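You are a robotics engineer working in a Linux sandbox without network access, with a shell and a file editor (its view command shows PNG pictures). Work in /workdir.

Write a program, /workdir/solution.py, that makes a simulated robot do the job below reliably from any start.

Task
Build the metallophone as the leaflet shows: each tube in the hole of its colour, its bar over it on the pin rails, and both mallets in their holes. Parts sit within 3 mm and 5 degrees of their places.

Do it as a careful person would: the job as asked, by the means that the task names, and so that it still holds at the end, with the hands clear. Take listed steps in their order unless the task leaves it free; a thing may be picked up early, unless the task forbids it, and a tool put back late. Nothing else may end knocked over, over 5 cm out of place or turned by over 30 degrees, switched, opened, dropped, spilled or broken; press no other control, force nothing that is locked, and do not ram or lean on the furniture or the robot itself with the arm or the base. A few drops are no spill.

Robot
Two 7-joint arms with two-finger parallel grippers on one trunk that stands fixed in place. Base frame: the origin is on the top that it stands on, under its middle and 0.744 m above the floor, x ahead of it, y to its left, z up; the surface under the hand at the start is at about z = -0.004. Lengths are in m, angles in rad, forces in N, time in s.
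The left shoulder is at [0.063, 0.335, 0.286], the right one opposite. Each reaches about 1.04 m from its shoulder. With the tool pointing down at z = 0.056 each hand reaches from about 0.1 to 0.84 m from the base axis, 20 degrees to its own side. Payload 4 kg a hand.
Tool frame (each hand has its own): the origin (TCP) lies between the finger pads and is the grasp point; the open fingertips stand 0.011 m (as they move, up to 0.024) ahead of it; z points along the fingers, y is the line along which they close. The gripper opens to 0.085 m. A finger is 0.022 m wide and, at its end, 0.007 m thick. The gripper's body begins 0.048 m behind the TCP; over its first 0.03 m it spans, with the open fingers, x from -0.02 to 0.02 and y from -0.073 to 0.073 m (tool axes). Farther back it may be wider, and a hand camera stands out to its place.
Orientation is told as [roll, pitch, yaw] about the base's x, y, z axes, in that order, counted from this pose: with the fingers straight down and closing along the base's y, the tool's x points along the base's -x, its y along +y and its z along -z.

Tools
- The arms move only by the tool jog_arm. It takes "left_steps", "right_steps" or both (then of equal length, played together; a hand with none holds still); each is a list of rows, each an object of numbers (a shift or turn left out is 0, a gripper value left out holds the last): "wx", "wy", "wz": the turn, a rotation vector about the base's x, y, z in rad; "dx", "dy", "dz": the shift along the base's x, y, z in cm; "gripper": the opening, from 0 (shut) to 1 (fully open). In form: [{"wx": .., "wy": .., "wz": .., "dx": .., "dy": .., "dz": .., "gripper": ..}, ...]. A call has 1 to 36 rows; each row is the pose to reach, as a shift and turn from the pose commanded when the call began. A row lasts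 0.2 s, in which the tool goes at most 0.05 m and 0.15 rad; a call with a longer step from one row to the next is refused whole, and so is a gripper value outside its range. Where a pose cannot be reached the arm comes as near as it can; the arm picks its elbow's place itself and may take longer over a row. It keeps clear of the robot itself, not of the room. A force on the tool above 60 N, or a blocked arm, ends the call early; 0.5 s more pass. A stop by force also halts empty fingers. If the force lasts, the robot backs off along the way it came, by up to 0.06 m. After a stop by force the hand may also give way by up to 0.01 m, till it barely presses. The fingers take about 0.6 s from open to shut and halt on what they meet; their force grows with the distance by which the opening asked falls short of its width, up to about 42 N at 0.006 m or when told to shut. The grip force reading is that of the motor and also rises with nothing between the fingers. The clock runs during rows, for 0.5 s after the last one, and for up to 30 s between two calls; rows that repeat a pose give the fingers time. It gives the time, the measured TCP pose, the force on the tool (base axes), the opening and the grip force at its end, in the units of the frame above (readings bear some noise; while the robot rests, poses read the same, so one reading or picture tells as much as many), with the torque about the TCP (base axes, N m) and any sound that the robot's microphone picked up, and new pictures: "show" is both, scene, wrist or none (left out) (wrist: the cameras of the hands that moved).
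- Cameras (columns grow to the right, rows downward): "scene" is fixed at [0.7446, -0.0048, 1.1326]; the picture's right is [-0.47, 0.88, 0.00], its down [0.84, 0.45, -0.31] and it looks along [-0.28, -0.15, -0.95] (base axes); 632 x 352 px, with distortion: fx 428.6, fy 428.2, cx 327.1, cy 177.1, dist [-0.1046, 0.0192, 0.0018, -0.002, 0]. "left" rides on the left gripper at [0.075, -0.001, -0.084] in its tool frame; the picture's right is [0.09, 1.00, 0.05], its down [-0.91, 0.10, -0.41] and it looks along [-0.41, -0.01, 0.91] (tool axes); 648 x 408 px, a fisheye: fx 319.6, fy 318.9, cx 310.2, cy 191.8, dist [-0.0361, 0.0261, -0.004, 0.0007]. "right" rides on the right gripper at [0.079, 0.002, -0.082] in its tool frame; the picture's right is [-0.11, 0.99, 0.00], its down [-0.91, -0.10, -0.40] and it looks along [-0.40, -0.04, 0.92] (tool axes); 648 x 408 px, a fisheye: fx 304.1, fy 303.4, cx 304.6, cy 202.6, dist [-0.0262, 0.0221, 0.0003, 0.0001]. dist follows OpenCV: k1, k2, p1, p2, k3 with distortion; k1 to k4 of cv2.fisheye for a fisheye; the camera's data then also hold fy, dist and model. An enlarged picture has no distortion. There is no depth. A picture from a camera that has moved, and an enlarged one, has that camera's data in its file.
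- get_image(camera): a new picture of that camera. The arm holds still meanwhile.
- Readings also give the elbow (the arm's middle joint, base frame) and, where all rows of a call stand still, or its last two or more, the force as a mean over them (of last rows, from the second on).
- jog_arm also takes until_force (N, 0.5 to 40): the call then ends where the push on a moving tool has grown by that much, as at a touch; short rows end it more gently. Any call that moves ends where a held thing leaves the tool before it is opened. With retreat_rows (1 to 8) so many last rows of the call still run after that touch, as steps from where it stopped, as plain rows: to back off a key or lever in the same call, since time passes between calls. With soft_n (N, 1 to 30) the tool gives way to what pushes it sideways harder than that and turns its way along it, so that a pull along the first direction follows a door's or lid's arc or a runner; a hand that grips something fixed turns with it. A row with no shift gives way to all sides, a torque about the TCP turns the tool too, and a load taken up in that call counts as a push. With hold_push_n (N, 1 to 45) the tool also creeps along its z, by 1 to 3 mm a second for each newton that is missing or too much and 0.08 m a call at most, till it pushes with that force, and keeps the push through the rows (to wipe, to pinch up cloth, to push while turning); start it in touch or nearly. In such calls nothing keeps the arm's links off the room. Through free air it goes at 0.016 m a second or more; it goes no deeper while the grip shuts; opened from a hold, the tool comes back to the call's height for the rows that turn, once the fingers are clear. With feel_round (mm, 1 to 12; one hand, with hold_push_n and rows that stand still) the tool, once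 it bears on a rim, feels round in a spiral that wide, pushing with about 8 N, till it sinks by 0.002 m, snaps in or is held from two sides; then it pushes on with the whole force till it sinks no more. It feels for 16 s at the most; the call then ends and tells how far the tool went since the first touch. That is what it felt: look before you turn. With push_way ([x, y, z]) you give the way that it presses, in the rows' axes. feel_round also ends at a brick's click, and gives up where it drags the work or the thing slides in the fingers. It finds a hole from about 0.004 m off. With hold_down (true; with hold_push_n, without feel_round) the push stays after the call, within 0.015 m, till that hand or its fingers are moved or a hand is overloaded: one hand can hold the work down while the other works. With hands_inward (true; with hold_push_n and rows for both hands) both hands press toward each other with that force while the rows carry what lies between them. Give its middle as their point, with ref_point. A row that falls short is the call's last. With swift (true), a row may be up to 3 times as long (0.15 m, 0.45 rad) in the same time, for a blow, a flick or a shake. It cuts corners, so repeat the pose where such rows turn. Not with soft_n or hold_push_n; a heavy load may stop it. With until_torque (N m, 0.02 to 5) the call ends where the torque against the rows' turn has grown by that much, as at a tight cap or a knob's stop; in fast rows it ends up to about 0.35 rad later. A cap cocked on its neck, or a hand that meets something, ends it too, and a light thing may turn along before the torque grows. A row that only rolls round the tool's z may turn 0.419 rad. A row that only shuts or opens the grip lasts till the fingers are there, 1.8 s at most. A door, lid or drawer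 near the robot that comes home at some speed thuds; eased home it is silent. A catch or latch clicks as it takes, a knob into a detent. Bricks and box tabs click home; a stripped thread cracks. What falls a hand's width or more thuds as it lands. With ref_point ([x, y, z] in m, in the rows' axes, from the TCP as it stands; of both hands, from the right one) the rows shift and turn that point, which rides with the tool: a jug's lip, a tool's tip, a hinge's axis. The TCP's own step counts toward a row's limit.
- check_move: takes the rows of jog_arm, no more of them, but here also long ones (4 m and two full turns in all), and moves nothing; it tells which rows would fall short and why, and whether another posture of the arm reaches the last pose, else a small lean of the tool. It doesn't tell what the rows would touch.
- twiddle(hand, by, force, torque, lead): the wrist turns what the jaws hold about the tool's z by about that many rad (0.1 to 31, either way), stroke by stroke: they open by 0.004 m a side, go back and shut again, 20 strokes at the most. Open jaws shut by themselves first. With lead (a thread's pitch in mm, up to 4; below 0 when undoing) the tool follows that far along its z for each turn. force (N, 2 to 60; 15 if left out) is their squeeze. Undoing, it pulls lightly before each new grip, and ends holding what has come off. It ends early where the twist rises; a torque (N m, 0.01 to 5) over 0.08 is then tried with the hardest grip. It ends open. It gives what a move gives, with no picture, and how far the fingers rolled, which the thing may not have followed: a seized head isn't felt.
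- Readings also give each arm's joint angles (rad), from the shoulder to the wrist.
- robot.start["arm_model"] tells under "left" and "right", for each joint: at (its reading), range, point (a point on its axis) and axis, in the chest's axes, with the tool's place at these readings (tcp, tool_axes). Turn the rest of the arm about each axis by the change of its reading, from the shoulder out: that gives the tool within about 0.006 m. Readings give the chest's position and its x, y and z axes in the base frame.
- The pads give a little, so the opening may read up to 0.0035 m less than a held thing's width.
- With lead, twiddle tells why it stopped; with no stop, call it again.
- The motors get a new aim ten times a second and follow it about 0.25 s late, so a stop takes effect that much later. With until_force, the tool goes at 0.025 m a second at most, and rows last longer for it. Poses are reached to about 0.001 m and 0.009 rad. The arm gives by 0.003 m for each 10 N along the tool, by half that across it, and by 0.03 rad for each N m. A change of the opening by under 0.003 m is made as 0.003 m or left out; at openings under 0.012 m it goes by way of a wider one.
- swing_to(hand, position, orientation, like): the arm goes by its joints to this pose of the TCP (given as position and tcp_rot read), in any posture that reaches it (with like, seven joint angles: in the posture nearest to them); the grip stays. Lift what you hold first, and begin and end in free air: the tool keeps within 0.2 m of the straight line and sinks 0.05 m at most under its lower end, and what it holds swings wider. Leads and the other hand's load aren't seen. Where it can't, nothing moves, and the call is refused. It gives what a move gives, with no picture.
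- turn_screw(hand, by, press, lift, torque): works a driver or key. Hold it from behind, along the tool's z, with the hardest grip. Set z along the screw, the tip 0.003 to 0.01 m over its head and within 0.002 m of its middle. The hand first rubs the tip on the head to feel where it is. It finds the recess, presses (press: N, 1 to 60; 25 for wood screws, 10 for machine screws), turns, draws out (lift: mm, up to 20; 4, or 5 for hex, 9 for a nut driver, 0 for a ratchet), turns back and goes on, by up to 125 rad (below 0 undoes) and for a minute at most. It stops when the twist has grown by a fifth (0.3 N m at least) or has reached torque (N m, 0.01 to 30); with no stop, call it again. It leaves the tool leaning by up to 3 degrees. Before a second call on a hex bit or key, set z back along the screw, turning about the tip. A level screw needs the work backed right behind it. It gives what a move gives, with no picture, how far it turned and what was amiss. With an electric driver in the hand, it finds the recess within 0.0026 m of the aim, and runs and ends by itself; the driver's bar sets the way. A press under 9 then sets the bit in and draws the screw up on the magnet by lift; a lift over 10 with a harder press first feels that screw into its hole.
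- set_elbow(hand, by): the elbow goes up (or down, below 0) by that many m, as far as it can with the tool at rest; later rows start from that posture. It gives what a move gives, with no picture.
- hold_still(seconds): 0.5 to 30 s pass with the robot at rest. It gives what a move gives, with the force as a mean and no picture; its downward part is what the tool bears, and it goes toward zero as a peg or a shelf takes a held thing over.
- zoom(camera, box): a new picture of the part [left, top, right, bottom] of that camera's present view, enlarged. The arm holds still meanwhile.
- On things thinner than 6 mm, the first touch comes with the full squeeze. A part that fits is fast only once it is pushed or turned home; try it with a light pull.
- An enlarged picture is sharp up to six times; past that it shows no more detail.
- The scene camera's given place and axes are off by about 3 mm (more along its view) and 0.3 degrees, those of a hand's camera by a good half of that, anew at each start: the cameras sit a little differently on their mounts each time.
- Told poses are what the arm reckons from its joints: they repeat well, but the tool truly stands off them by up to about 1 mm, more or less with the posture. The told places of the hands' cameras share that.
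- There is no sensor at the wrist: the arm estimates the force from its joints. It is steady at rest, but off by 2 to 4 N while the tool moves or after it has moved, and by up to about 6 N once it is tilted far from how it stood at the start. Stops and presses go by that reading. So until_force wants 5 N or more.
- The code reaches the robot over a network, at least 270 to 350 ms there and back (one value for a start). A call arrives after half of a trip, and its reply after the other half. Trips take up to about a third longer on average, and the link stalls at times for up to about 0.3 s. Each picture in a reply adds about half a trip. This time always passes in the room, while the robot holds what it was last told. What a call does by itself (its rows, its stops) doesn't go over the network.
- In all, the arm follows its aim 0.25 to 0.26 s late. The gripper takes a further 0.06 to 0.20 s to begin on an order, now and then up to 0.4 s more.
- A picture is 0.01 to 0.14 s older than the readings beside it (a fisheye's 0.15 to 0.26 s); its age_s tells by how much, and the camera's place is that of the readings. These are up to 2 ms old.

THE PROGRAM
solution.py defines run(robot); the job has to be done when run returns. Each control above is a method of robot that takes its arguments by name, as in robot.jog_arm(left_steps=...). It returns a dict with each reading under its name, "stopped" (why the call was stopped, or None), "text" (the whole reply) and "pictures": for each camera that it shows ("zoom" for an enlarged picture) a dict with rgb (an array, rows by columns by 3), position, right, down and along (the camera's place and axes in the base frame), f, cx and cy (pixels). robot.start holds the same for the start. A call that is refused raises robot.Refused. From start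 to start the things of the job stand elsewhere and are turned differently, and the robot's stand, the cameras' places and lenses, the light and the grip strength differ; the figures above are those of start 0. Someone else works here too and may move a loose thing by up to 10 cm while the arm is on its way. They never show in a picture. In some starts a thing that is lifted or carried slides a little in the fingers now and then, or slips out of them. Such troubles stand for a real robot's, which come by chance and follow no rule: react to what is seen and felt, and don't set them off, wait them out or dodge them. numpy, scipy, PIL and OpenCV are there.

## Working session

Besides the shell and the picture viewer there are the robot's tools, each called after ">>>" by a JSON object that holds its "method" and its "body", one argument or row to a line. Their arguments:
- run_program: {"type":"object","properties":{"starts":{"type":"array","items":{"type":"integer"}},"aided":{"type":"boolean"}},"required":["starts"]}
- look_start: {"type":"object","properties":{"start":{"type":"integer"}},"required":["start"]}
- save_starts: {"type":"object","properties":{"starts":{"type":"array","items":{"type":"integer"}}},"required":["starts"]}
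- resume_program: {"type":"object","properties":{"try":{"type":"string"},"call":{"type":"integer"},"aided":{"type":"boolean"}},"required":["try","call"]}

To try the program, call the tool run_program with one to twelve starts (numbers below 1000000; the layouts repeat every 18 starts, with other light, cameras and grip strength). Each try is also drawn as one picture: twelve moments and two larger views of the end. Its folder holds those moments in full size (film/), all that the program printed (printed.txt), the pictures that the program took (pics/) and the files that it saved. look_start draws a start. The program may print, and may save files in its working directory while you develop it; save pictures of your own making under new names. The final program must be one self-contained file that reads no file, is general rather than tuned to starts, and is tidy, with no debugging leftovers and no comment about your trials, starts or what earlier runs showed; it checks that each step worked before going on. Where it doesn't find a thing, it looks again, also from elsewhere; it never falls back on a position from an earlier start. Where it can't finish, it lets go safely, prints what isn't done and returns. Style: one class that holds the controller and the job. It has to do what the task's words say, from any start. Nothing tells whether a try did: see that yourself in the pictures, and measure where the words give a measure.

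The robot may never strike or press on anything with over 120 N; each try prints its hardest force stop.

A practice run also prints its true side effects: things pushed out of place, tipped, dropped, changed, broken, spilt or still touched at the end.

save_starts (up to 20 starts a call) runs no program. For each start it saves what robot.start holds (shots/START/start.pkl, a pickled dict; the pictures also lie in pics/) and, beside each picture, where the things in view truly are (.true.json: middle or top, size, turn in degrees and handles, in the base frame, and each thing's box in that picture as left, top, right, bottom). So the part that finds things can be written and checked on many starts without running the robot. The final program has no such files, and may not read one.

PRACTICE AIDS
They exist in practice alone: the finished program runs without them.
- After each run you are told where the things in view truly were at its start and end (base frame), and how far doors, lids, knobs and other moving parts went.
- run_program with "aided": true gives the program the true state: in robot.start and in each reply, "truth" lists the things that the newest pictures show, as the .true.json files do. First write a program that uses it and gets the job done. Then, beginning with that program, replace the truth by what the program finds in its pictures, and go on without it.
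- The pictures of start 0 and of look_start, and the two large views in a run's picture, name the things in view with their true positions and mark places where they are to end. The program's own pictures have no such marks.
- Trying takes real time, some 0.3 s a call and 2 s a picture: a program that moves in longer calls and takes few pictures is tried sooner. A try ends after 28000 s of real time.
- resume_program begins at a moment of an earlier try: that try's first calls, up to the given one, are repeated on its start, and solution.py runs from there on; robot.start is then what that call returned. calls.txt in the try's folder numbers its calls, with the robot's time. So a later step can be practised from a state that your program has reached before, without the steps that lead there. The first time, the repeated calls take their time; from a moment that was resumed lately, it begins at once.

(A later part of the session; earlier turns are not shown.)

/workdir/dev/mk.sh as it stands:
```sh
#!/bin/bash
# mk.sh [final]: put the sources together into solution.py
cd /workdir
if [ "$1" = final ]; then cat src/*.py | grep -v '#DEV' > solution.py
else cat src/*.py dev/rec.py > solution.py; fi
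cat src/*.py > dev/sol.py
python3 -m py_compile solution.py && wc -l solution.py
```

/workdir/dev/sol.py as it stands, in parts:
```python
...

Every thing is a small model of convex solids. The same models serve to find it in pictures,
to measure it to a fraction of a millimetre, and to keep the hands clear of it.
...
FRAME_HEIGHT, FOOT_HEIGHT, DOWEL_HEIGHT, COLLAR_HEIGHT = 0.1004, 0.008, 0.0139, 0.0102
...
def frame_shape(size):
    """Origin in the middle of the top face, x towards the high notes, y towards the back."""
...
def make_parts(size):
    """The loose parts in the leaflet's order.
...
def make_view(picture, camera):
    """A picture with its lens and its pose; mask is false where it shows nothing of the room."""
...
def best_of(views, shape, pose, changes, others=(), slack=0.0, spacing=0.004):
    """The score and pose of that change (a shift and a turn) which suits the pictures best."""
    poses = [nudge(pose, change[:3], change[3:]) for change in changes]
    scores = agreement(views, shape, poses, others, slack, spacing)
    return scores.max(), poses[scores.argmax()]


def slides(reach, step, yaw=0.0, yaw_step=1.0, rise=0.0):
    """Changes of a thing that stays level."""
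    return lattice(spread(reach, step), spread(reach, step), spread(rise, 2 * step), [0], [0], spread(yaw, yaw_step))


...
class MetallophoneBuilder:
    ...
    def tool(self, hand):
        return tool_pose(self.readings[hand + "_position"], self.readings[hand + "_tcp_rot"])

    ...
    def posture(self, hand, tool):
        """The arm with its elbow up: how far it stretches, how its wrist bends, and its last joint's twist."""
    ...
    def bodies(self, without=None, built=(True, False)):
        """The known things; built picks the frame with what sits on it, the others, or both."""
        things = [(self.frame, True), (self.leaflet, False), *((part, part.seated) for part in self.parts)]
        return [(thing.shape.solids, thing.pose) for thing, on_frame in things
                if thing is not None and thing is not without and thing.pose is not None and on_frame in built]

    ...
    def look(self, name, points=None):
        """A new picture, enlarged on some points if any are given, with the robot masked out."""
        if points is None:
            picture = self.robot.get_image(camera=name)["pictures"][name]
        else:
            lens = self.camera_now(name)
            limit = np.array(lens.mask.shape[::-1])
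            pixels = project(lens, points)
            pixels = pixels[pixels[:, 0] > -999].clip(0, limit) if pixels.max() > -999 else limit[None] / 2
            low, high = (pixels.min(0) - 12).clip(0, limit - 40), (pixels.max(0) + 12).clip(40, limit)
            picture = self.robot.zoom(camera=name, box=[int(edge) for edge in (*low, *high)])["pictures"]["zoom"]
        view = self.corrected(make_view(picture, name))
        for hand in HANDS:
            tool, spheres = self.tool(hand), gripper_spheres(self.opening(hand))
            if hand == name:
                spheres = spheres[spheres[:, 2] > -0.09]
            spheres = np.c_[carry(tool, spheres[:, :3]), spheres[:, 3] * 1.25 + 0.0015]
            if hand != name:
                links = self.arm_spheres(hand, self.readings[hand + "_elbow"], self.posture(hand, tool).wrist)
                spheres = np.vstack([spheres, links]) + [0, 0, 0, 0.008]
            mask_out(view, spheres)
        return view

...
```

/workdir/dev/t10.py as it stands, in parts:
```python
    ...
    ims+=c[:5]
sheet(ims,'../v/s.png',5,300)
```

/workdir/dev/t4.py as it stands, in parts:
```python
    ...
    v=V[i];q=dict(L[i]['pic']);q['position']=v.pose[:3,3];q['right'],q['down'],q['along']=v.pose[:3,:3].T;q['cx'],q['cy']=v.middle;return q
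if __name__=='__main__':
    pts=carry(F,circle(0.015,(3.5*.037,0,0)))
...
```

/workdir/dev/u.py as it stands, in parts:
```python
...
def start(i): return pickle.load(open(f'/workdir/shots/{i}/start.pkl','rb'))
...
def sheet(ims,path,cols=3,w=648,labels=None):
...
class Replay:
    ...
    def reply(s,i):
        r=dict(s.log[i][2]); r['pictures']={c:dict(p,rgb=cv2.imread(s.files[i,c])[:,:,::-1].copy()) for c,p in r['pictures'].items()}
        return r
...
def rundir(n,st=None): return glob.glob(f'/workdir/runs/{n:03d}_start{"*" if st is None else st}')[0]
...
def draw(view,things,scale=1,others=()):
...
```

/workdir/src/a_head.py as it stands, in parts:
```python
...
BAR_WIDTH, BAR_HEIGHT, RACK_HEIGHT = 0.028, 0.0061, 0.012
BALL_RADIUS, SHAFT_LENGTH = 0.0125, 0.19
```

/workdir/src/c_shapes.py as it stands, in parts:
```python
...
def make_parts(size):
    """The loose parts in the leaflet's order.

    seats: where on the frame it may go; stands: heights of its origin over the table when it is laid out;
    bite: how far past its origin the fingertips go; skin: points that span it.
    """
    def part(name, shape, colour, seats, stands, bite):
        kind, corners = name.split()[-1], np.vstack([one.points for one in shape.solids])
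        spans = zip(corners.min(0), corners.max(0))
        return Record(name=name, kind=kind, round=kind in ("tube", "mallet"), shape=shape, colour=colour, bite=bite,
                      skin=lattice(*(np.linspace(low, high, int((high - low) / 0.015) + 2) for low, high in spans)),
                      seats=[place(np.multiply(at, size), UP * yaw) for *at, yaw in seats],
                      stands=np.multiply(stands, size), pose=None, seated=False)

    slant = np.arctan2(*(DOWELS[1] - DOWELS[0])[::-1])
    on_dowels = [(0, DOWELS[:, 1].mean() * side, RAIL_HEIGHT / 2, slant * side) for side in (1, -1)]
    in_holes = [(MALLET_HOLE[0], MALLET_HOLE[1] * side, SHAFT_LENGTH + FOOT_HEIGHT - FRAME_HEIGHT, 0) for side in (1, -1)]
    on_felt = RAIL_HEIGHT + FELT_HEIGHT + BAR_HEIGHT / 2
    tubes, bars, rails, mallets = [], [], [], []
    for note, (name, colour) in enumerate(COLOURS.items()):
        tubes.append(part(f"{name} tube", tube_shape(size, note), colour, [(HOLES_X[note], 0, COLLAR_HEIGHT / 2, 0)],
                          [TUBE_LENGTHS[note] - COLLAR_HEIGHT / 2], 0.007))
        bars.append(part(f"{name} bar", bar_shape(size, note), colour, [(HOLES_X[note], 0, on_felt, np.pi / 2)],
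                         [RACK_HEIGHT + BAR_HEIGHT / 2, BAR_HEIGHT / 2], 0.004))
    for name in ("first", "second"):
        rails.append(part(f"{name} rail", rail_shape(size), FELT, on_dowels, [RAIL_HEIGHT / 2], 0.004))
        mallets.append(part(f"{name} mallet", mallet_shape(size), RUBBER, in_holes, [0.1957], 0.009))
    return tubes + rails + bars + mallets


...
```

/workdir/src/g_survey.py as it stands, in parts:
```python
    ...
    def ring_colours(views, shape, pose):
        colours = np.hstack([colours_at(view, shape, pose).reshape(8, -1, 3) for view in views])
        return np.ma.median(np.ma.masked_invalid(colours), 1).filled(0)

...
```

```bash
cd /workdir; grep -v "^left \[\|^right \[" runs/008_start4/printed.txt | cut -c1-150 | head -150
```

```text
frame right 0.6464955497796312 [ 0.412  -0.1715  0.0974] 1.02
scene [0.6136] [ 0.0034 -0.0053  0.0148]
calib [-0.4  1.9  1.5 -9.1 34.7  0.2  0.8 -4.1 -0.1  0.3 -0.   0.1  0.5 -1.9 -0.3  0.2  1.4  0.8  0.1  0.8  0.2  0.1  1.2] 0.19 0.81
leaflet 0.7628963066192829 0.0 [-0.2816  0.1948 -0.1057] [ 0.0001 -0.      0.0157]
red tube right 0.08 89.2 46
   pick 0.58 [-0.3, 1.1, 1.1] [0, 0, 10]
   closed 31.20 [0.2, -0.6, 0.1] [0, 7, -1]
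   held 0.81 [1.6, -0.3, -0.3] [-11, -16, -3]
   frame 0.93 [-0.2, 0.2, 0.2] [0, 0, 0]
   miss [[1.63, 0.41, 12.22]] [-0.01  -0.02   0.007]
   held 0.79 [-0.1, -0.0, 0.0] [0, 2, -4]
   frame 0.95 [0.1, 0.1, 0.2] [0, 0, -1]
   miss [[0.1, -0.37, 2.97]] [0.001 0.001 0.003]
  !! stopped 55 stopped in row 20 (right hand): the force on the tool changed by as much as was asked; the commanded pose now lies on the row's line, 
   down 76.75 [-0.6, 0.6, -76.1] [1, -2, 0]
   force [1.7, 3.2, 0.3]
   frame 0.96 [-0.5, -0.0, -0.6] [1, 1, -1]
   seated 0.46 [0.2, -0.1, 1.0] [-1, 4, 1]
orange tube right 0.44 146.3 59
   pick 0.60 [-0.4, -0.1, 0.9] [0, 0, -1]
   closed 31.70 [-0.0, -0.4, 0.3] [-5, 0, -3]
   held 0.51 [-3.7, -0.3, 4.7] [-28, -117, 0]
   frame 0.92 [0.3, -0.2, 0.9] [0, 1, 1]
   miss [[9.96, -7.09, 7.21]] [-0.066 -0.106  0.004]
   held 0.49 [-0.4, 0.1, 0.5] [3, 13, 2]
   frame 0.86 [-0.3, -0.1, -0.2] [1, 0, 2]
   miss [[-0.79, -0.53, 2.25]] [ 0.004  0.014 -0.008]
   held 0.45 [-0.6, 0.0, 0.8] [-4, 6, 0]
   frame 0.82 [0.1, -0.1, 0.0] [1, 0, 0]
   miss [[0.57, 0.41, 1.95]] [ 0.003 -0.     0.001]
   held 0.45 [0.0, 0.1, -0.0] [6, 9, 0]
   frame 0.85 [0.1, -0.1, 0.1] [1, 0, 0]
   miss [[-0.66, -0.45, 3.34]] [0.004 0.011 0.   ]
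   held 0.41 [-0.1, 0.1, 0.1] [0, 0, 0]
   frame 0.84 [0.0, 0.2, 0.4] [0, 0, 0]
   miss [[0.03, 0.76, 2.53]] [-0.     0.002 -0.   ]
  !! stopped 76 stopped in row 5 (right hand): the force on the tool changed by as much as was asked; the commanded pose now lies on the row's line, a
   down 66.87 [0.1, -0.4, -9.1] [-1, -4, 0]
   force [0.1, 0.4, 1.3]
   frame 0.97 [-0.3, -0.0, -0.1] [0, 0, -1]
   seated 0.51 [3.7, 1.0, 4.9] [-1, -10, 2]
yellow tube right 0.09 191.5 80
  !! 80 right hand out of reach, approached as far as the arm can: row 20 (row 20: joint 6 at its end (1 is at the shoulder); short by 0.003 m and 0.0
failed yellow tube
green tube left 0.13 200.1 81
   pick 0.53 [0.6, 0.6, 1.0] [0, 0, 1]
   closed 31.70 [0.1, 0.1, 0.3] [-3, 3, -2]
   held 0.86 [0.4, -0.3, 0.8] [-3, -15, -1]
   frame 0.93 [1.3, 0.6, -0.8] [-1, 0, 1]
   miss [[-1.76, -0.3, 11.84]] [0.009 0.012 0.007]
   held 0.88 [0.1, 0.0, -0.0] [0, 1, -2]
   frame 0.93 [-0.4, 0.1, 0.1] [-1, 0, 0]
   miss [[0.15, 0.39, 3.05]] [ 0.003  0.004 -0.001]
   held 0.87 [-0.0, -0.0, 0.0] [1, 0, -1]
   frame 0.93 [0.3, -0.0, -0.1] [-1, 0, 0]
   miss [[0.27, -0.42, 3.64]] [ 0.002 -0.004  0.   ]
   held 0.86 [-0.0, 0.0, 0.0] [0, 1, -1]
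   frame 0.94 [-0.0, 0.1, 0.4] [-1, 0, 0]
   miss [[-0.39, 0.14, 2.94]] [-0.006 -0.001  0.001]
   held 0.86 [0.0, -0.0, -0.0] [0, -1, 0]
   frame 0.93 [0.1, -0.1, 0.1] [0, 0, 0]
   miss [[-0.22, 0.05, 2.87]] [0.006 0.003 0.002]
   down 54.94 [0.0, 0.6, -55.3] [0, 0, 0]
   force [0.1, -0.3, -1.6]
   frame 0.94 [-0.2, -0.0, -0.3] [-1, 0, 0]
   seated 0.73 [1.0, 0.0, -1.3] [-3, -16, 4]
teal tube right 0.08 246.5 102
   pick 0.54 [0.0, 1.5, 1.1] [0, 0, -1]
   closed 30.70 [0.2, 0.0, 0.4] [0, -2, -1]
   held 0.83 [0.4, -0.3, 0.3] [3, -19, 1]
   frame 0.98 [-0.6, -0.6, -0.2] [0, 0, -1]
   miss [[1.13, -0.47, 11.35]] [-0.01  -0.011 -0.001]
   held 0.81 [0.1, 0.0, -0.2] [0, -1, 1]
   frame 0.97 [0.1, 0.2, 0.2] [0, 0, 1]
   miss [[0.37, 0.4, 3.19]] [ 0.002 -0.007 -0.003]
   held 0.81 [-0.0, 0.0, 0.0] [1, 0, 3]
   frame 0.97 [-0.1, -0.3, -0.1] [0, 0, 0]
   miss [[0.33, 0.31, 3.5]] [-0.003  0.005  0.003]
   held 0.83 [0.0, 0.0, -0.0] [0, 0, 0]
   frame 0.97 [0.0, 0.1, 0.4] [0, 0, 0]
   miss [[-0.34, -0.34, 2.15]] [ 0.004  0.002 -0.006]
   held 0.83 [-0.0, 0.0, -0.0] [0, 0, 0]
   frame 0.97 [-0.2, -0.1, -0.1] [0, 0, 0]
   miss [[-0.15, 0.05, 3.41]] [ 0.002 -0.002  0.002]
   down 48.40 [0.1, -0.1, -48.4] [-2, 1, 2]
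   force [0.5, -0.1, -0.6]
   frame 0.98 [0.1, 0.3, -0.0] [0, 0, 0]
   seated 0.47 [0.1, 0.1, 0.7] [-10, -1, 3]
blue tube left 0.53 292.6 123
   pick 0.85 [0.2, 0.7, 0.8] [0, 0, -3]
   closed 31.70 [-0.3, 0.4, 0.4] [2, 1, -2]
   held 0.85 [0.6, -0.3, 0.2] [-7, -20, -2]
   frame 0.88 [0.6, 0.2, -0.2] [-1, 1, -1]
   miss [[-1.03, -0.72, 12.09]] [0.021 0.005 0.009]
   held 0.84 [0.1, -0.0, -0.0] [0, 2, -3]
   frame 0.86 [0.0, 0.2, 0.2] [0, 1, 0]
   miss [[0.05, 0.71, 2.36]] [ 0.001  0.001 -0.002]
   held 0.85 [-0.0, 0.0, -0.0] [0, 1, -2]
   frame 0.86 [0.2, -0.3, 0.1] [0, 0, 0]
   miss [[-0.56, -0.26, 3.44]] [0.001 0.002 0.   ]
   held 0.85 [-0.0, 0.0, 0.0] [0, -1, -2]
   frame 0.86 [-0.1, 0.1, -0.0] [0, 0, 1]
   miss [[0.27, 0.05, 3.04]] [0.001 0.001 0.003]
   down 41.73 [0.1, 0.1, -41.7] [1, 0, 0]
   force [1.5, 1.3, 0.6]
   frame 0.81 [0.1, -0.1, -0.1] [0, 0, 0]
   seated 0.73 [-0.5, -0.1, 0.3] [2, 9, -2]
purple tube right 0.47 337.0 142
   pick 0.73 [-0.5, -0.1, 0.8] [0, 0, 4]
   closed 31.70 [-0.3, 0.1, -0.2] [-2, -3, 4]
   held 0.41 [2.8, -0.3, -3.5] [5, 161, 0]
   frame 0.95 [-0.9, -0.4, 0.0] [0, 0, -1]
   miss [[-7.45, 2.6, 15.76]] [ 0.038  0.157 -0.002]
   held 0.35 [0.2, -0.3, -0.3] [5, -18, 1]
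   frame 0.94 [0.2, 0.1, -0.2] [0, 0, 1]
   miss [[-0.37, 0.1, 3.5]] [-0.002 -0.    -0.002]
  !! stopped 153 stopped in row 3 (right hand): the force on the tool changed by as much as was asked; the commanded pose now lies on the row's line, 
   down 36.58 [0.1, 0.0, -0.7] [0, 0, 0]
   force [-0.7, -0.2, 0.9]
   frame 0.77 [-0.1, -0.2, -0.3] [0, 0, 0]
   seated 0.38 [-0.6, 0.1, -0.4] [-11, -1, 0]
pink tube right 0.09 375.2 157
   pick 0.67 [-0.0, 0.9, 0.7] [0, 0, -2]
   closed 31.70 [-0.0, -0.1, 0.6] [0, 3, 1]
   held 0.80 [0.7, -0.3, 0.5] [4, -26, 0]
   frame 0.78 [-0.0, -0.1, 0.4] [0, 0, -1]
   miss [[-0.09, -0.89, 11.74]] [-0.009 -0.024  0.003]
   held 0.80 [-0.1, 0.1, 0.1] [-5, 0, 0]
   frame 0.82 [0.1, 0.1, -0.5] [0, 0, -1]
   miss [[0.64, 0.94, 2.65]] [ 0.008 -0.002  0.004]
   held 0.82 [0.1, -0.0, -0.1] [2, 1, -1]
   frame 0.84 [-0.1, -0.1, 0.4] [0, 0, -1]
   miss [[-0.03, -0.22, 2.86]] [-0.001  0.003 -0.004]
  !! stopped 168 stopped in row 5 (right hand): the force on the tool changed by as much as was asked; the commanded pose now lies on the row's line, 
   down 33.36 [0.8, 0.9, -9.0] [0, 0, 0]
   force [0.8, -0.3, -0.7]
   frame 0.80 [0.1, 0.3, -0.2] [0, 0, 1]
   seated 0.56 [0.1, 0.3, 1.0] [-7, -1, -3]
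first rail left 1.09 405.1 172
   pick 0.83 [0.3, 1.4, -0.1] [0, 0, -3]
   closed 16.80 [0.5, 0.7, 1.7] [0, -4, 3]
   held 0.33 [-2.3, 0.1, 7.9] [6, 62, 1]
   frame 0.81 [1.1, 0.9, 0.4] [0, -2, -2]
   miss [[-1.5, -0.9, 11.94], [-1.19, -0.69, 12.02]] [ 0.001 -0.002  0.001]
   held 0.30 [0.4, 0.1, 1.1] [-10, 5, 1]
   frame 0.77 [0.0, 0.2, 0.3] [0, -1, 0]
   miss [[1.48, -1.02, 2.8], [2.64, -0.2, 7.41]] [-0.011 -0.008  0.004]
   held 0.29 [0.0, 0.1, 0.9] [-2, 22, 3]
   frame 0.77 [0.3, -0.2, -0.0] [0, -1, 0]
   miss [[0.29, 0.25, 3.13], [-0.72, -0.42, 4.04]] [-0.004  0.001 -0.004]
```

```bash
cd /workdir/dev; cat > ov.py <<'E'
import sys
from u import *
from sol import *
def shown(run):
    r=Replay(run);out={}
    for k,label,cam,pose,mask,size,fp,things,held in pickle.load(open(run+'/shown.pkl','rb')): out[k]=(r,k,label,cam,pose,mask,size,fp,things,held)
    return out
def load(e):
    r,k,label,cam,pose,mask,size,fp,things,held=e
    v=make_view(list(r.reply(k)['pictures'].values())[0],cam);v.pose=pose;v.mask=np.unpackbits(mask)[:v.mask.size].reshape(v.mask.shape)
    b=MetallophoneBuilder(Record(start=r.start));b.size=size;b.frame=Record(shape=frame_shape(size),pose=fp);b.parts=make_parts(size);b.table=fp[2,3]-FRAME_HEIGHT*size
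    for e in r.log[:k]:
        if isinstance(e[2],dict): b.readings.update(e[2])
    for p in b.parts: p.pose,p.seated=things[p.name]
    v.balance=np.array([1.2,1.25,1.4],np.float32);b.P={p.name:p for p in b.parts}
    return b,v,f'{k} {label} {held or ""}'
if __name__=='__main__':
    S=shown(rundir(int(sys.argv[1]),int(sys.argv[2])))
    if len(sys.argv)==3: print([(k,e[2][0]) for k,e in S.items()]);exit()
    ims=[];labs=[]
    for k in map(int,sys.argv[3].split(',')):
        b,v,l=load(S[min(j for j in S if j>=k)]);im=draw(v,[])
        for t in [b.frame]+b.parts:
            if t.pose is not None:
                o=draw(v,[(t.shape,t.pose)],others=b.bodies(t));m=(o==(0,255,255)).all(2);im[m]=o[m]
        ims.append(im);labs.append(l)
    sheet(ims,'../v/s.png',int(sys.argv[4]) if len(sys.argv)>4 else 2,int(sys.argv[5]) if len(sys.argv)>5 else 648,labs)
E
python3 ov.py 8 4 63,146,176,215
```

```text
(no output)
```

View /workdir/v/s.png

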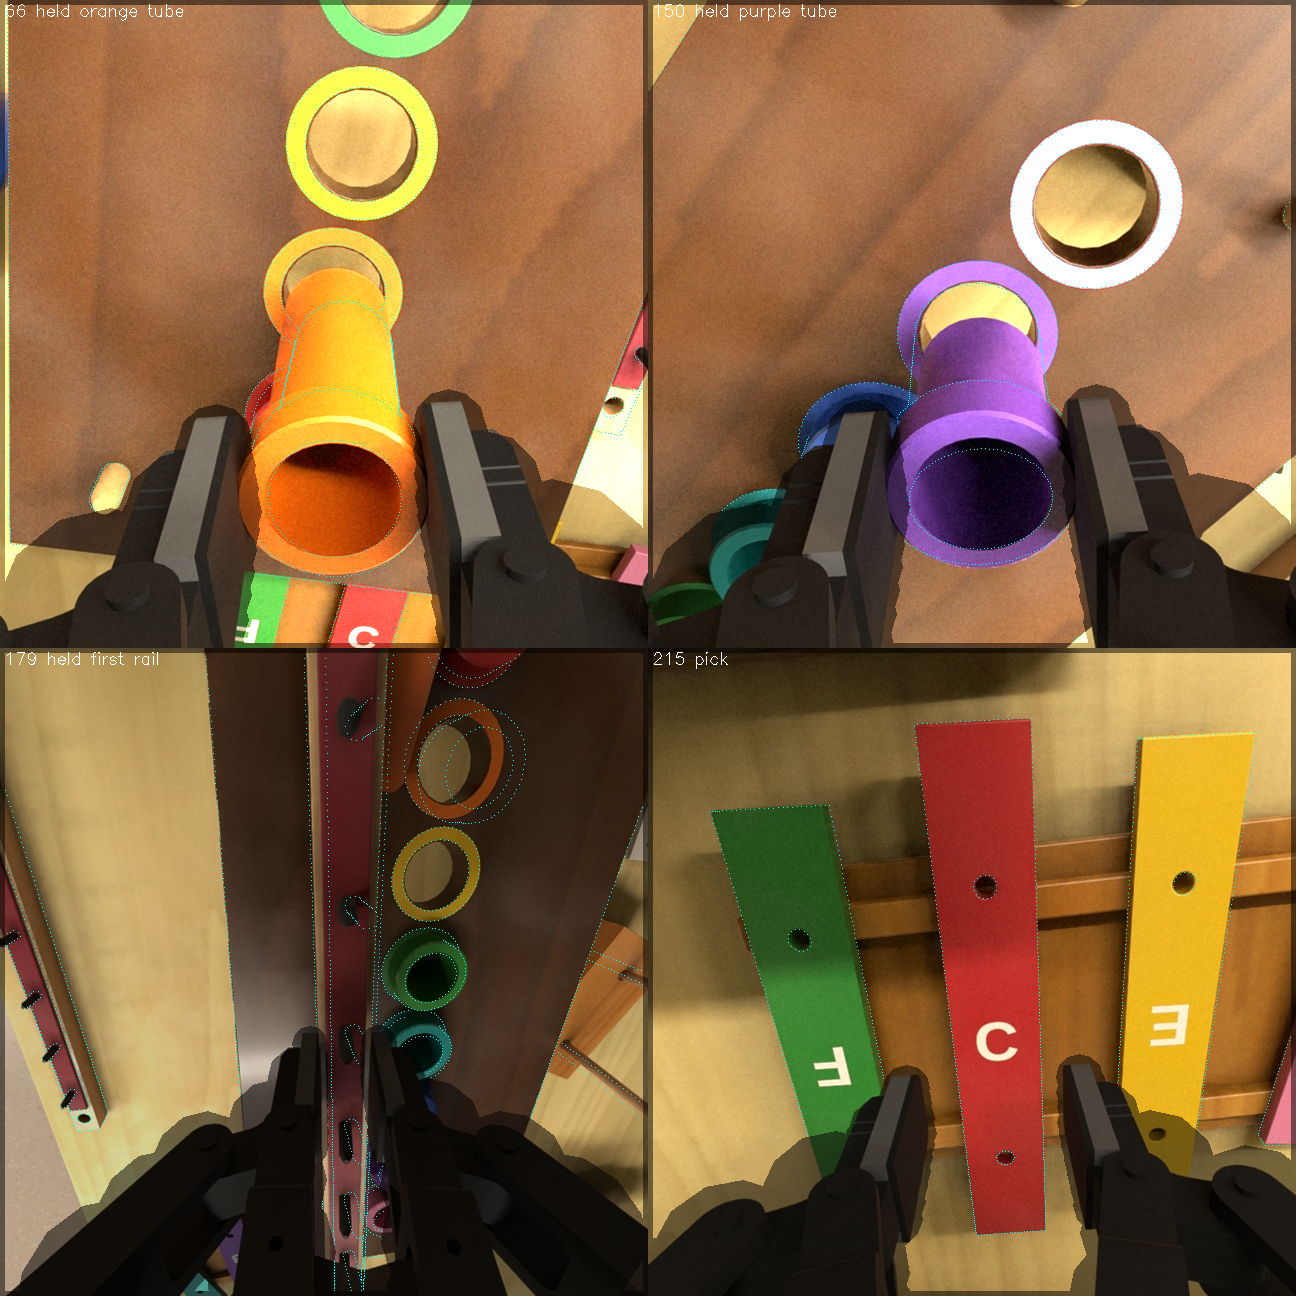

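```bash
cd /workdir; grep -v "^left \[\|^right \[\|   frame\|   pick" runs/008_start9/printed.txt | awk '/miss/{m=$0;n++;next} /held/&&!/!!/{if(!h)print; h=1;next} {if(m){print m, n; m="";n=0}; h=0; print}' | sed 's/the force on the tool changed by as much.*/FORCE/' | cut -c1-170 | tail -n +5 | grep -v force
```

```text
red tube right 0.31 90.7 46
   closed 30.50 [0.2, -0.4, 0.1] [0, 3, -2]
   held 0.83 [0.9, -0.1, 0.2] [-5, -18, -1]
   miss [[-0.07, -0.04, 3.47]] [0.001 0.002 0.005] 2
   down 74.92 [0.0, 0.2, -75.0] [-1, -2, 0]
   seated 0.76 [-0.0, 0.2, 1.4] [-4, -3, -3]
orange tube right 0.13 161.5 62
   closed 30.80 [0.6, 0.2, 0.4] [-2, -3, 1]
   held 0.86 [-0.3, -0.1, 0.4] [-4, -22, -2]
   miss [[0.34, 0.15, 3.22]] [ 0.002 -0.001  0.005] 5
   down 65.39 [-0.4, 0.3, -65.6] [2, -1, 0]
   seated 0.81 [0.0, 0.0, 0.8] [-4, -1, 1]
yellow tube right 0.12 203.0 82
  !! 82 right hand out of reach, approached as far as the arm can: row 9 (row 9: joint 1 at its end (1 is at the shoulder); short by 0.028 m and 0.017 rad)
failed yellow tube
green tube left 0.17 209.0 83
  !! 83 right hand out of reach, approached as far as the arm can: row 1 (row 1: joint 1 at its end (1 is at the shoulder); short by 0.01 m and 0.0 rad)
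   closed 30.80 [-0.4, 0.3, 0.4] [0, 0, 5]
  !! 90 left hand out of reach, approached as far as the arm can: row 11 (row 11: the arm would meet the other arm; short by 0.005 m and 0.017 rad)
failed green tube
teal tube right 0.12 231.5 91
  !! 93 right hand out of reach, approached as far as the arm can: row 7 (row 7: joint 1 at its end (1 is at the shoulder); short by 0.006 m and 0.052 rad)
failed teal tube
blue tube right 0.14 243.6 94
  !! 95 right hand out of reach, approached as far as the arm can: row 1
   closed 30.80 [-0.3, -0.6, 0.7] [0, 0, -7]
   held 0.81 [0.1, -0.1, 0.6] [7, -27, 2]
   miss [[0.07, 0.2, 2.84]] [ 0.003 -0.001  0.003] 3
   down 39.83 [-0.2, -0.3, -40.0] [0, 0, 0]
   seated 0.58 [-0.2, -0.3, 0.8] [4, -4, 2]
purple tube left 0.13 276.0 111
  !! 112 heard: thud, thud
   closed 30.50 [-0.2, 0.7, 0.2] [-1, 2, 4]
   held 0.46 [1.5, 0.2, -0.8] [-10, 117, 1]
   miss [[-0.02, 0.11, 3.34]] [ 0.015 -0.003 -0.005] 2
  !! stopped 121 stopped in row 4 (left hand): FORCE
   down 34.80 [0.0, -0.8, -2.9] [0, 0, 2]
   seated 0.48 [0.3, 0.6, 0.2] [-9, 3, 1]
pink tube right 0.12 304.5 125
  !! 127 right hand out of reach, approached as far as the arm can: row 1
   closed 30.80 [0.1, 0.2, -0.2] [-2, -1, 6]
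   held 0.85 [-0.3, -0.1, 0.5] [1, -27, 0]
   miss [[-0.0, -0.2, 3.49]] [-0.002 -0.003  0.001] 2
   down 32.42 [0.3, 0.3, -32.9] [0, -1, 2]
   seated 0.80 [0.5, -0.6, -0.1] [-10, -11, -6]
first rail right 0.03 342.9 141
   closed 16.70 [0.4, 0.5, 0.3] [-2, -4, -7]
   held 0.68 [-0.6, -0.1, -0.6] [0, -7, -2]
   miss [[0.36, 0.09, 3.45], [-0.7, -0.61, 3.44]] [ 0.001 -0.002 -0.004] 5
   down 17.86 [-0.7, 0.5, -16.5] [2, 1, 0]
   seated 0.84 [0.4, 0.2, 0.5] [-1, -2, 2]
second rail right 1.43 382.1 162
   closed 16.50 [1.5, 0.9, 2.8] [4, -6, 5]
   held 0.27 [5.9, -0.7, 10.7] [14, 79, 5]
   miss [[-0.58, -0.21, 1.91], [-0.25, -0.05, 3.08]] [ 0.002  0.004 -0.001] 5
  !! stopped 180 stopped in row 4 (right hand): FORCE
   down 16.91 [0.5, 0.2, -5.9] [6, 4, 4]
   seated 0.53 [-0.4, 0.3, -1.3] [-5, -2, -5]
red bar right 0.08 421.8 184
   closed 28.90 [-0.9, 0.5, 0.4] [4, -1, -3]
   held 0.88 [0.8, -0.1, 0.2] [-4, 0, -2]
   miss [[-0.5, -0.48, 0.79], [-0.59, -0.3, 1.99]] [-0.008  0.009 -0.002] 5
   down 16.22 [0.3, -0.4, -16.7] [-2, 1, 3]
   seated 0.66 [-0.6, 0.8, 1.6] [11, -21, 1]
orange bar right 0.58 464.6 205
  !! 206 right hand out of reach, approached as far as the arm can: row 1
   closed 28.90 [-0.1, 0.3, 0.6] [-3, 3, -2]
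   held 0.91 [-0.0, -0.1, 0.8] [-5, -1, -2]
   miss [[0.2, -0.1, 2.81], [0.05, 0.17, 2.85]] [-0.006 -0.003 -0.003] 5
   down 10.66 [-0.9, -0.4, -11.2] [-2, -1, 1]
   seated 0.64 [-0.1, 0.5, 2.5] [28, -17, -3]
yellow bar right 0.7 501.7 226
   closed 28.90 [0.0, -0.1, -0.0] [0, -2, 2]
   held 0.95 [0.5, -0.1, -0.1] [-1, -4, 2]
   miss [[-0.22, -0.74, 2.22], [-0.44, -0.37, 2.64]] [-0.006  0.002 -0.005] 5
   down 7.26 [0.5, 0.3, -7.4] [0, 0, 0]
   seated 0.72 [-0.1, -0.5, 2.6] [48, -13, 6]
green bar right 0.59 540.7 247
  !! 248 right hand out of reach, approached as far as the arm can: row 1
   closed 29.20 [-0.3, -0.1, 0.2] [0, 0, -2]
  !! 253 right hand out of reach, approached as far as the arm can: row 4 (row 4: joint 1 at its end (1 is at the shoulder); short by 0.006 m and 0.0 rad)
failed green bar
teal bar right 0.52 556.9 254
  !! 254 right hand out of reach, approached as far as the arm can: row 24 (row 24: the arm would meet the robot's body; short by 0.041 m and 0.0 rad)
  !! 254 heard: thud
failed teal bar
blue bar right 0.03 563.3 255
  !! 255 right hand out of reach, approached as far as the arm can: row 2 (row 2: the arm would meet the robot's body; short by 0.033 m and 0.07 rad)
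failed blue bar
purple bar right 0.42 564.7 256
  !! 257 right hand out of reach, approached as far as the arm can: row 1
   closed 28.90 [0.3, 0.2, -0.1] [3, -2, -3]
   held 0.92 [0.1, -0.1, 0.3] [1, -7, -2]
   miss [[0.04, -0.04, 3.68], [-0.13, 0.25, 3.35]] [ 0.004 -0.003 -0.005] 2
  !! stopped 267 stopped in row 4 (right hand): FORCE
   down 18.34 [0.0, -0.2, -7.4] [0, 0, 0]
   seated 0.72 [0.3, 0.1, 1.9] [10, 2, -9]
pink bar right 0.64 594.9 271
  !! 272 right hand out of reach, approached as far as the arm can: row 1
   closed 28.90 [0.6, -0.2, 0.3] [-1, -3, -3]
   held 0.88 [0.5, -0.2, 0.7] [0, -4, 0]
   miss [[0.15, -0.24, 3.17], [0.08, -0.12, 3.47]] [-0.001  0.004 -0.002] 2
   down 11.15 [-0.1, 0.3, -10.5] [0, 0, 0]
   seated 0.86 [-0.1, -0.4, -0.1] [6, 0, -5]
first mallet right 0.0 623.8 286
   closed 24.80 [-0.1, 0.0, -0.1] [1, 2, -2]
   held 0.76 [-2.4, -0.2, 4.0] [0, -49, -1]
   miss [[0.13, 0.32, 2.26]] [ 0.003  0.    -0.002] 3
  !! stopped 297 stopped in row 4 (right hand): FORCE
   down 98.08 [0.3, 0.5, -8.2] [0, 0, 0]
  !! 298 heard: thud
   seated 0.00 [-1.2, 1.2, 0.4] [-18, 7, 1]
second mallet left 0.0 651.8 301
   closed 24.00 [-0.2, -0.1, 0.0] [4, -1, 0]
   held 0.79 [2.0, 0.1, -2.3] [-13, -55, -1]
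   miss [[0.02, 0.12, 3.13]] [ 0.002  0.001 -0.003] 4
  !! stopped 317 stopped in row 3 (left hand): FORCE
   down 98.94 [-0.5, -0.1, -1.4] [1, 0, 0]
  !! 319 heard: thud
   seated 0.10 [-0.2, -0.2, 1.3] [9, 7, 0]
real 920 cpu 110 calls 323
                                                                                                                                                                          
```

```bash
cd /workdir/dev; cat > jl.py <<'E'
import sys
from u import *
from sol import *
L=pickle.load(open(rundir(int(sys.argv[1]),int(sys.argv[2]))+'/log.pkl','rb'))
b=MetallophoneBuilder(Record(start=start(0)));last=None
for k,e in enumerate(L):
    if k==0 or (e[0] in('jog_arm','set_elbow','swing_to') and isinstance(e[2],dict) and int(sys.argv[4])<=k<=int(sys.argv[5])):
        h=e[1].get('hand') or (list(e[1]) or [sys.argv[3]])[0].split('_')[0]
        if h==sys.argv[3]:
            b.readings.update(e[2]);p=b.posture(h,b.tool(h));q=np.array(e[2][h+'_joint angles'])
            if last is None or abs(q-last).max()>.25: print(k,e[0][:3],q.round(2),b.tool(h)[:3,3].round(2),round(norm(p.elbow-e[2][h+'_elbow']),3),round(p.twist,2))
            last=q
E
python3 jl.py 8 9 right 0 130; python3 jl.py 8 4 right 40 110; python3 -c "
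from u import *
s=start(0);m=s['arm_model']['right']
for k in m: print(k,m[k])"
```

```text
0 sta [-0.    0.12  0.6   1.69 -0.07  1.36 -2.53] [ 0.37 -0.51  0.33] 0.02 -2.62
4 jog [ 0.3  -0.01  0.18  1.7   0.    1.45 -2.14] [ 0.37 -0.29  0.36] 0.006 -2.15
6 jog [-0.2   0.48  0.58  1.12 -0.25  1.61 -1.96] [ 0.49 -0.58  0.36] 0.055 -2.16
9 jog [-0.2  -0.09  0.5   1.84 -0.35  1.48 -1.27] [ 0.32 -0.41  0.36] 0.022 -1.23
12 jog [ 0.41 -0.06 -0.23  1.79  0.27  1.3  -1.21] [ 0.36 -0.2   0.36] 0.001 -1.24
15 jog [-0.25  0.69  0.06  0.7  -0.04  1.76  0.51] [ 0.62 -0.48  0.36] 0.001 0.49
18 jog [ 0.17  0.11 -0.28  1.57  0.03  1.46  0.64] [ 0.38 -0.19  0.36] 0.017 0.67
21 jog [ 0.07 -0.06 -0.26  1.74 -0.01  1.45  2.25] [ 0.33 -0.23  0.36] 0.002 2.22
24 jog [-0.42 -0.05  0.4   1.61  0.02  1.58  2.23] [ 0.26 -0.55  0.4 ] 0.014 2.25
46 jog [-0.9  -0.48 -1.89  2.24 -0.64  0.84  1.79] [ 0.12 -0.05  0.13] 0.169 0.99
47 set [-1.3  -0.28 -2.47  2.26 -0.28  0.68  1.39] [ 0.12 -0.05  0.13] 0.071 0.99
52 jog [-2.14 -0.22 -1.92  1.67 -0.21  1.4  -1.25] [ 0.4  -0.31  0.33] 0.088 -1.56
53 jog [-2.43 -0.52 -1.94  1.83 -0.53  1.16 -1.42] [ 0.44 -0.35  0.21] 0.166 -2.03
54 set [-2.9  -0.31 -2.67  1.84 -0.17  1.02 -1.8 ] [ 0.44 -0.35  0.21] 0.056 -2.03
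62 jog [-1.36 -0.53 -2.62  1.86 -0.34  0.84 -1.09] [0.1  0.09 0.13] 0.083 -1.48
67 jog [-2.35 -0.46 -2.    1.91 -0.48  1.08 -1.28] [ 0.42 -0.32  0.2 ] 0.148 -1.85
68 set [-2.82 -0.28 -2.68  1.92 -0.16  0.97 -1.62] [ 0.42 -0.32  0.2 ] 0.053 -1.85
82 jog [-3.06 -1.2  -1.48  1.44 -1.22  1.7  -0.65] [ 0.51 -0.6   0.16] 0.313 -1.52
93 jog [-3.06 -1.07 -1.53  1.49 -1.07  1.63  0.09] [ 0.48 -0.6   0.19] 0.296 -0.78
94 jog [-2.97 -1.   -1.71  1.92 -1.06  1.27  1.1 ] [ 0.4  -0.55  0.1 ] 0.298 0.06
95 set [-3.06 -0.79 -2.    1.93 -0.86  1.03  0.93] [ 0.4  -0.55  0.1 ] 0.216 0.06
100 jog [-1.75 -0.52 -1.77  2.08 -0.61  1.04  1.08] [ 0.35 -0.19  0.18] 0.189 0.33
101 set [-2.31 -0.24 -2.61  2.09 -0.17  0.85  0.59] [ 0.35 -0.19  0.18] 0.053 0.33
111 jog [-2.53  0.08 -1.76  1.57  0.08  1.58  0.59] [ 0.26 -0.55  0.4 ] 0.026 0.65
126 jog [-3.   -0.77 -2.2   1.81 -0.76  0.97  1.39] [ 0.47 -0.5   0.09] 0.175 0.66
0 sta [ 0.48  0.26  1.1   1.42 -0.23  1.6  -2.54] [ 0.43 -0.46  0.39] 0.077 -2.8
46 jog [-0.53  0.44 -0.21  1.95  0.13  0.76  2.08] [ 0.42 -0.47  0.13] 0.033 2.2
51 jog [-0.15  0.4  -0.34  1.72  0.15  1.04  1.59] [ 0.48 -0.29  0.21] 0.046 1.74
59 jog [ 0.61  0.37 -0.8   2.27  0.44  0.66  1.4 ] [ 0.15 -0.06  0.12] 0.096 1.88
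60 set [ 0.83  0.3  -0.51  2.28  0.26  0.61  1.61] [ 0.15 -0.06  0.12] 0.056 1.88
65 jog [ 0.13  0.36 -0.08  1.8   0.04  0.99  2.14] [ 0.46 -0.25  0.2 ] 0.015 2.17
80 jog [ 1.37  0.53 -0.07  0.56  0.03  2.05  2.11] [0.14 0.15 0.49] 0.011 2.13
81 jog [ 0.83 -0.39  1.17  1.63  0.36  1.66  1.63] [ 0.26 -0.55  0.4 ] 0.16 2.11
82 set [ 0.43 -0.17  1.08  1.63  0.14  1.59  1.93] [ 0.26 -0.55  0.4 ] 0.063 2.11
103 jog [ 0.03  0.95  0.82  1.26 -0.69  1.21  2.39] [ 0.61 -0.54  0.1 ] 0.13 1.93
104 set [-0.22  0.85  0.29  1.25 -0.25  1.07  2.1 ] [ 0.61 -0.54  0.1 ] 0.04 1.93
109 jog [ 0.44  0.34 -0.04  1.9   0.01  0.91  2.13] [ 0.4  -0.15  0.18] 0.011 2.14
at [0.99519, 0.27245, 1.68058, 1.75772, -0.27367, 1.42105, -2.40995]
range [[-3.05433, 3.05433], [-2.19911, 2.19911], [-3.05433, 3.05433], [0.03491, 2.53073], [-3.05433, 3.05433], [-2.04204, 2.04204], [-3.05433, 3.05433]]
point [[0.06, -0.33, -0.1283], [0.0645, -0.3329, 0.0], [0.1007, -0.2889, 0.2027], [0.1354, -0.2367, 0.4036], [0.2926, -0.3696, 0.3706], [0.3707, -0.4395, 0.3547], [0.3707, -0.4393, 0.1873]]
axis [[0.0, 0.0, 1.0], [-0.8389, 0.5443, 0.0], [-0.1465, -0.2257, -0.9631], [0.613, 0.7434, -0.2675], [-0.7357, 0.6605, 0.15], [0.6681, 0.7441, -0.0003], [0.0008, -0.0003, 1.0]]
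slides [False, False, False, False, False, False, False]
tcp [0.3706, -0.4392, 0.0452]
tool_axes [[-1.0, 0.0, 0.0008], [0.0, 1.0, 0.0003], [-0.0008, 0.0003, -1.0]]
```

```bash
cd /workdir/dev; grep real ../runs/008_start4/printed.txt; grep -A22 "first mallet" ../runs/008_start4/printed.txt | grep -v frame | cut -c1-100;  python3 ov.py 8 9 287,296,299,316,320,230 3 520
```

```text
real 1280 cpu 124 calls 392
first mallet left 0.01 752.6 363
   pick 0.77 [0.8, -0.0, -0.1] [0, 0, 3]
   closed 25.30 [0.3, 0.6, -0.5] [-2, -2, -7]
failed first mallet
second mallet right 0.01 772.0 369
   pick 0.45 [-0.2, -1.8, 0.0] [0, 0, -1]
   closed 24.80 [-0.4, -0.3, -0.2] [-1, -3, -1]
   held 0.87 [3.3, -0.2, -2.9] [7, -16, -1]
   miss [[-1.0, -1.21, 12.92]] [-0.02  -0.011 -0.001]
   held 0.82 [-0.1, -0.0, 0.2] [0, 1, 0]
   miss [[0.1, 0.65, 2.54]] [ 0.002 -0.    -0.002]
   held 0.82 [0.0, 0.0, 0.0] [0, 0, 0]
   miss [[0.28, 0.98, 3.1]] [ 0.003 -0.001 -0.002]
   held 0.82 [-0.1, 0.0, 0.0] [0, 1, 0]
   miss [[0.11, -1.21, 4.24]] [-0.005  0.003  0.004]
   held 0.81 [-0.1, -0.0, 0.3] [0, 1, -1]
   miss [[-0.38, 0.72, 1.19]] [0.003 0.    0.005]
  !! stopped 386 stopped in row 25 (right hand): the force on the tool changed by as much as was ask
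   down 98.72 [-0.5, -0.1, -89.9] [0, 0, 0]
   force [1.3, 0.1, -0.7]
```

View /workdir/v/s.png

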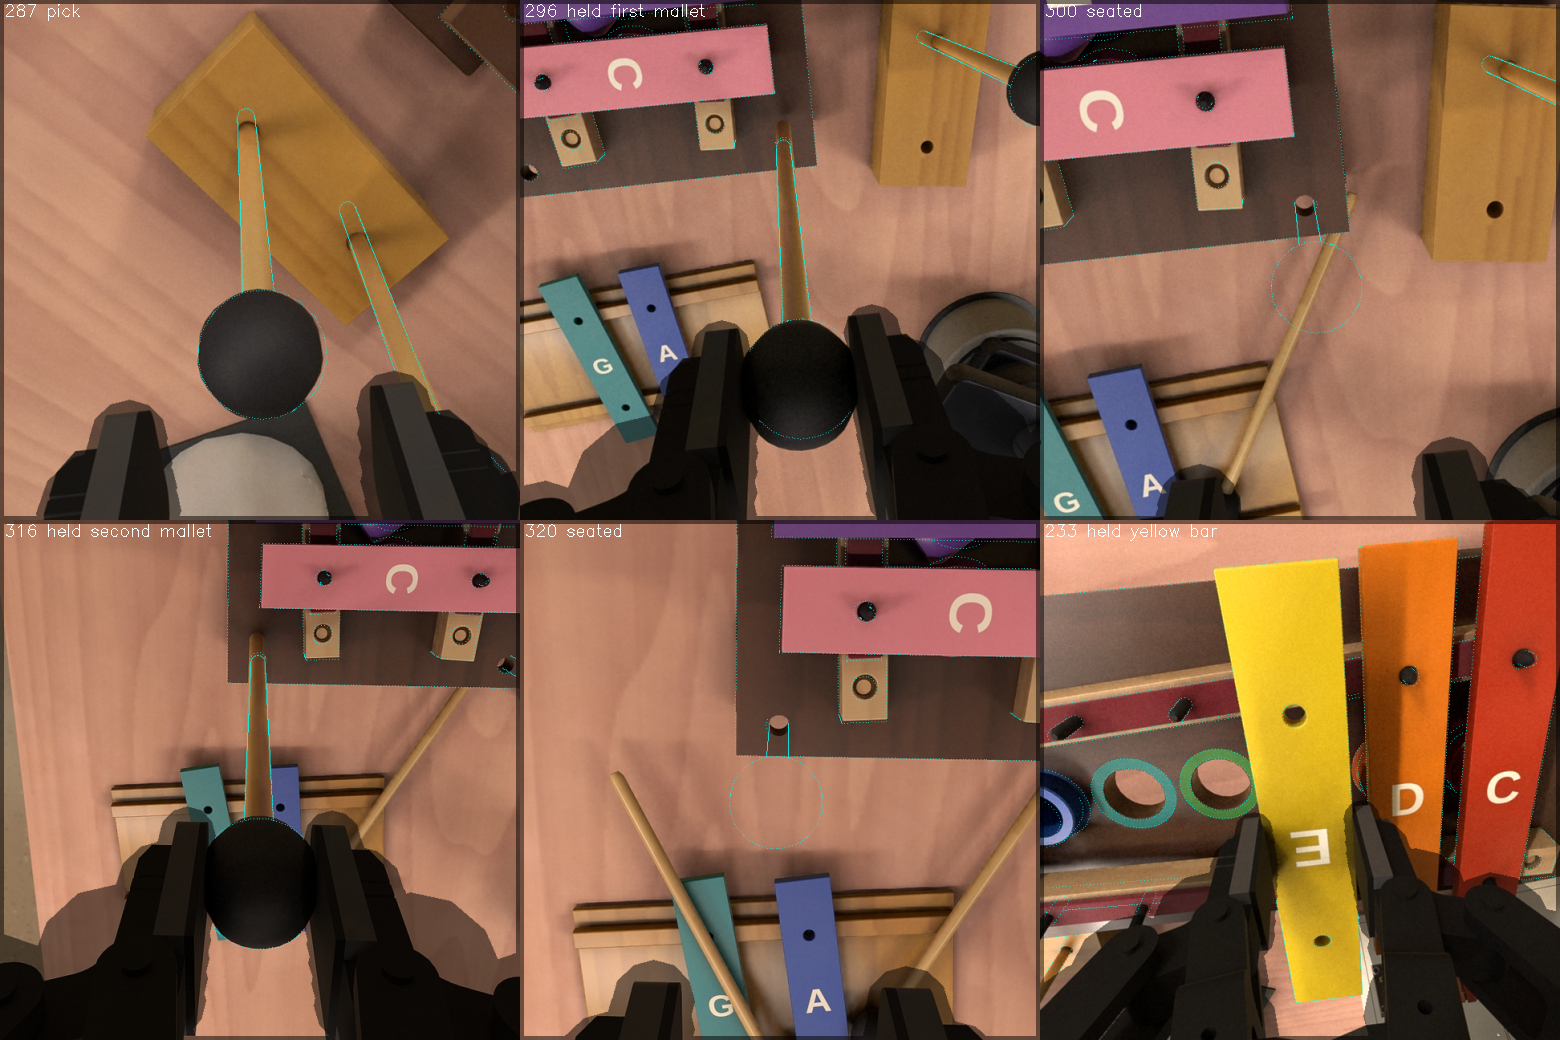

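```bash
cd /workdir; sed -i 's/= 0.0125, 0.19$/= 0.0125, 0.1957/' src/a_head.py; sed -i 's/\[0.1957\], 0.009/[SHAFT_LENGTH], 0.009/' src/c_shapes.py; dev/mk.sh; cd dev; cat > t10.py <<'E'
from ov import *
S=shown(rundir(8,4));r=S[min(S)][0]
for k in list(S)[:40:3]:
    b,v,l=load(S[k]);raw=list(r.reply(k)['pictures'].values())[0]['rgb'];v.rgb=raw.astype(np.float32)
    print(l,v.camera,np.percentile(raw.mean(2),[50,75,99]).round(),b.ring_colours([v],b.frame.shape,b.frame.pose)[2:4].round().ravel())
b,v,l=load(S[min(S)])
for k,e in enumerate(r.log[:30]):
    if e[0]=='get_image' and e[1]['camera']!='scene':
        p=list(r.reply(k)['pictures'].values())[0];v=make_view(p,'x');v.rgb=p['rgb'].astype(np.float32);print(k,e[1],np.percentile(v.rgb.mean(2),[50,75,99]).round())
b,v,l=load(S[max(S)]);p=b.P['second mallet']
s,q=best_of([v],p.shape,p.pose,slides(.002,.0005,rise=.012),b.bodies(p),0.0003,.001);print(s,(inv(b.frame.pose)@q)[:3,3]/b.size,p.seats[0][:3,3])
E
python3 t10.py
```

```text
1245 solution.py
47 pick  right [127. 144. 195.] [0. 0. 0. 0. 0. 0.]
58 seated  right [ 54.  61. 148.] [224. 181.  38.   0.   0.   0.]
68 held orange tube right [ 55.  64. 162.] [229. 181.  40.  75. 142.  69.]
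74 held orange tube right [ 61.  69. 176.] [247. 196.  44.  82. 154.  74.]
89 held green tube left [ 64.  98. 216.] [189. 148.  33.  49.  77.  34.]
95 held green tube left [ 66. 100. 223.] [187. 146.  34.  49.  74.  35.]
105 pick  right [133. 148. 164.] [0. 0. 0. 0. 0. 0.]
114 held teal tube right [ 59.  70. 168.] [198. 157.  29.   7.  52.  46.]
122 seated  right [ 53.  63. 119.] [175. 138.  26.  25.  59.  20.]
133 held blue tube left [ 72. 112. 227.] [ 0.  0.  0. 27. 55. 22.]
141 seated  left [ 72. 122. 225.] [ 0.  0.  0. 23. 51. 18.]
152 held purple tube right [ 65.  78. 196.] [ 0.  0.  0. 26. 52. 19.]
163 held pink tube right [ 55.  67. 172.] [0. 0. 0. 0. 0. 0.]
171 seated  right [ 60.  72. 182.] [0. 0. 0. 0. 0. 0.]
5 {'camera': 'right'} [138. 186. 245.]
9 {'camera': 'right'} [159. 178. 236.]
12 {'camera': 'right'} [150. 196. 247.]
15 {'camera': 'right'} [144. 193. 242.]
18 {'camera': 'right'} [136. 175. 218.]
21 {'camera': 'right'} [143. 179. 238.]
24 {'camera': 'right'} [132. 179. 237.]
28 {'camera': 'left'} [130. 167. 228.]
0.735546875795624 [0.1728 0.0624 0.1054] [0.1829 0.0656 0.109 ]
```

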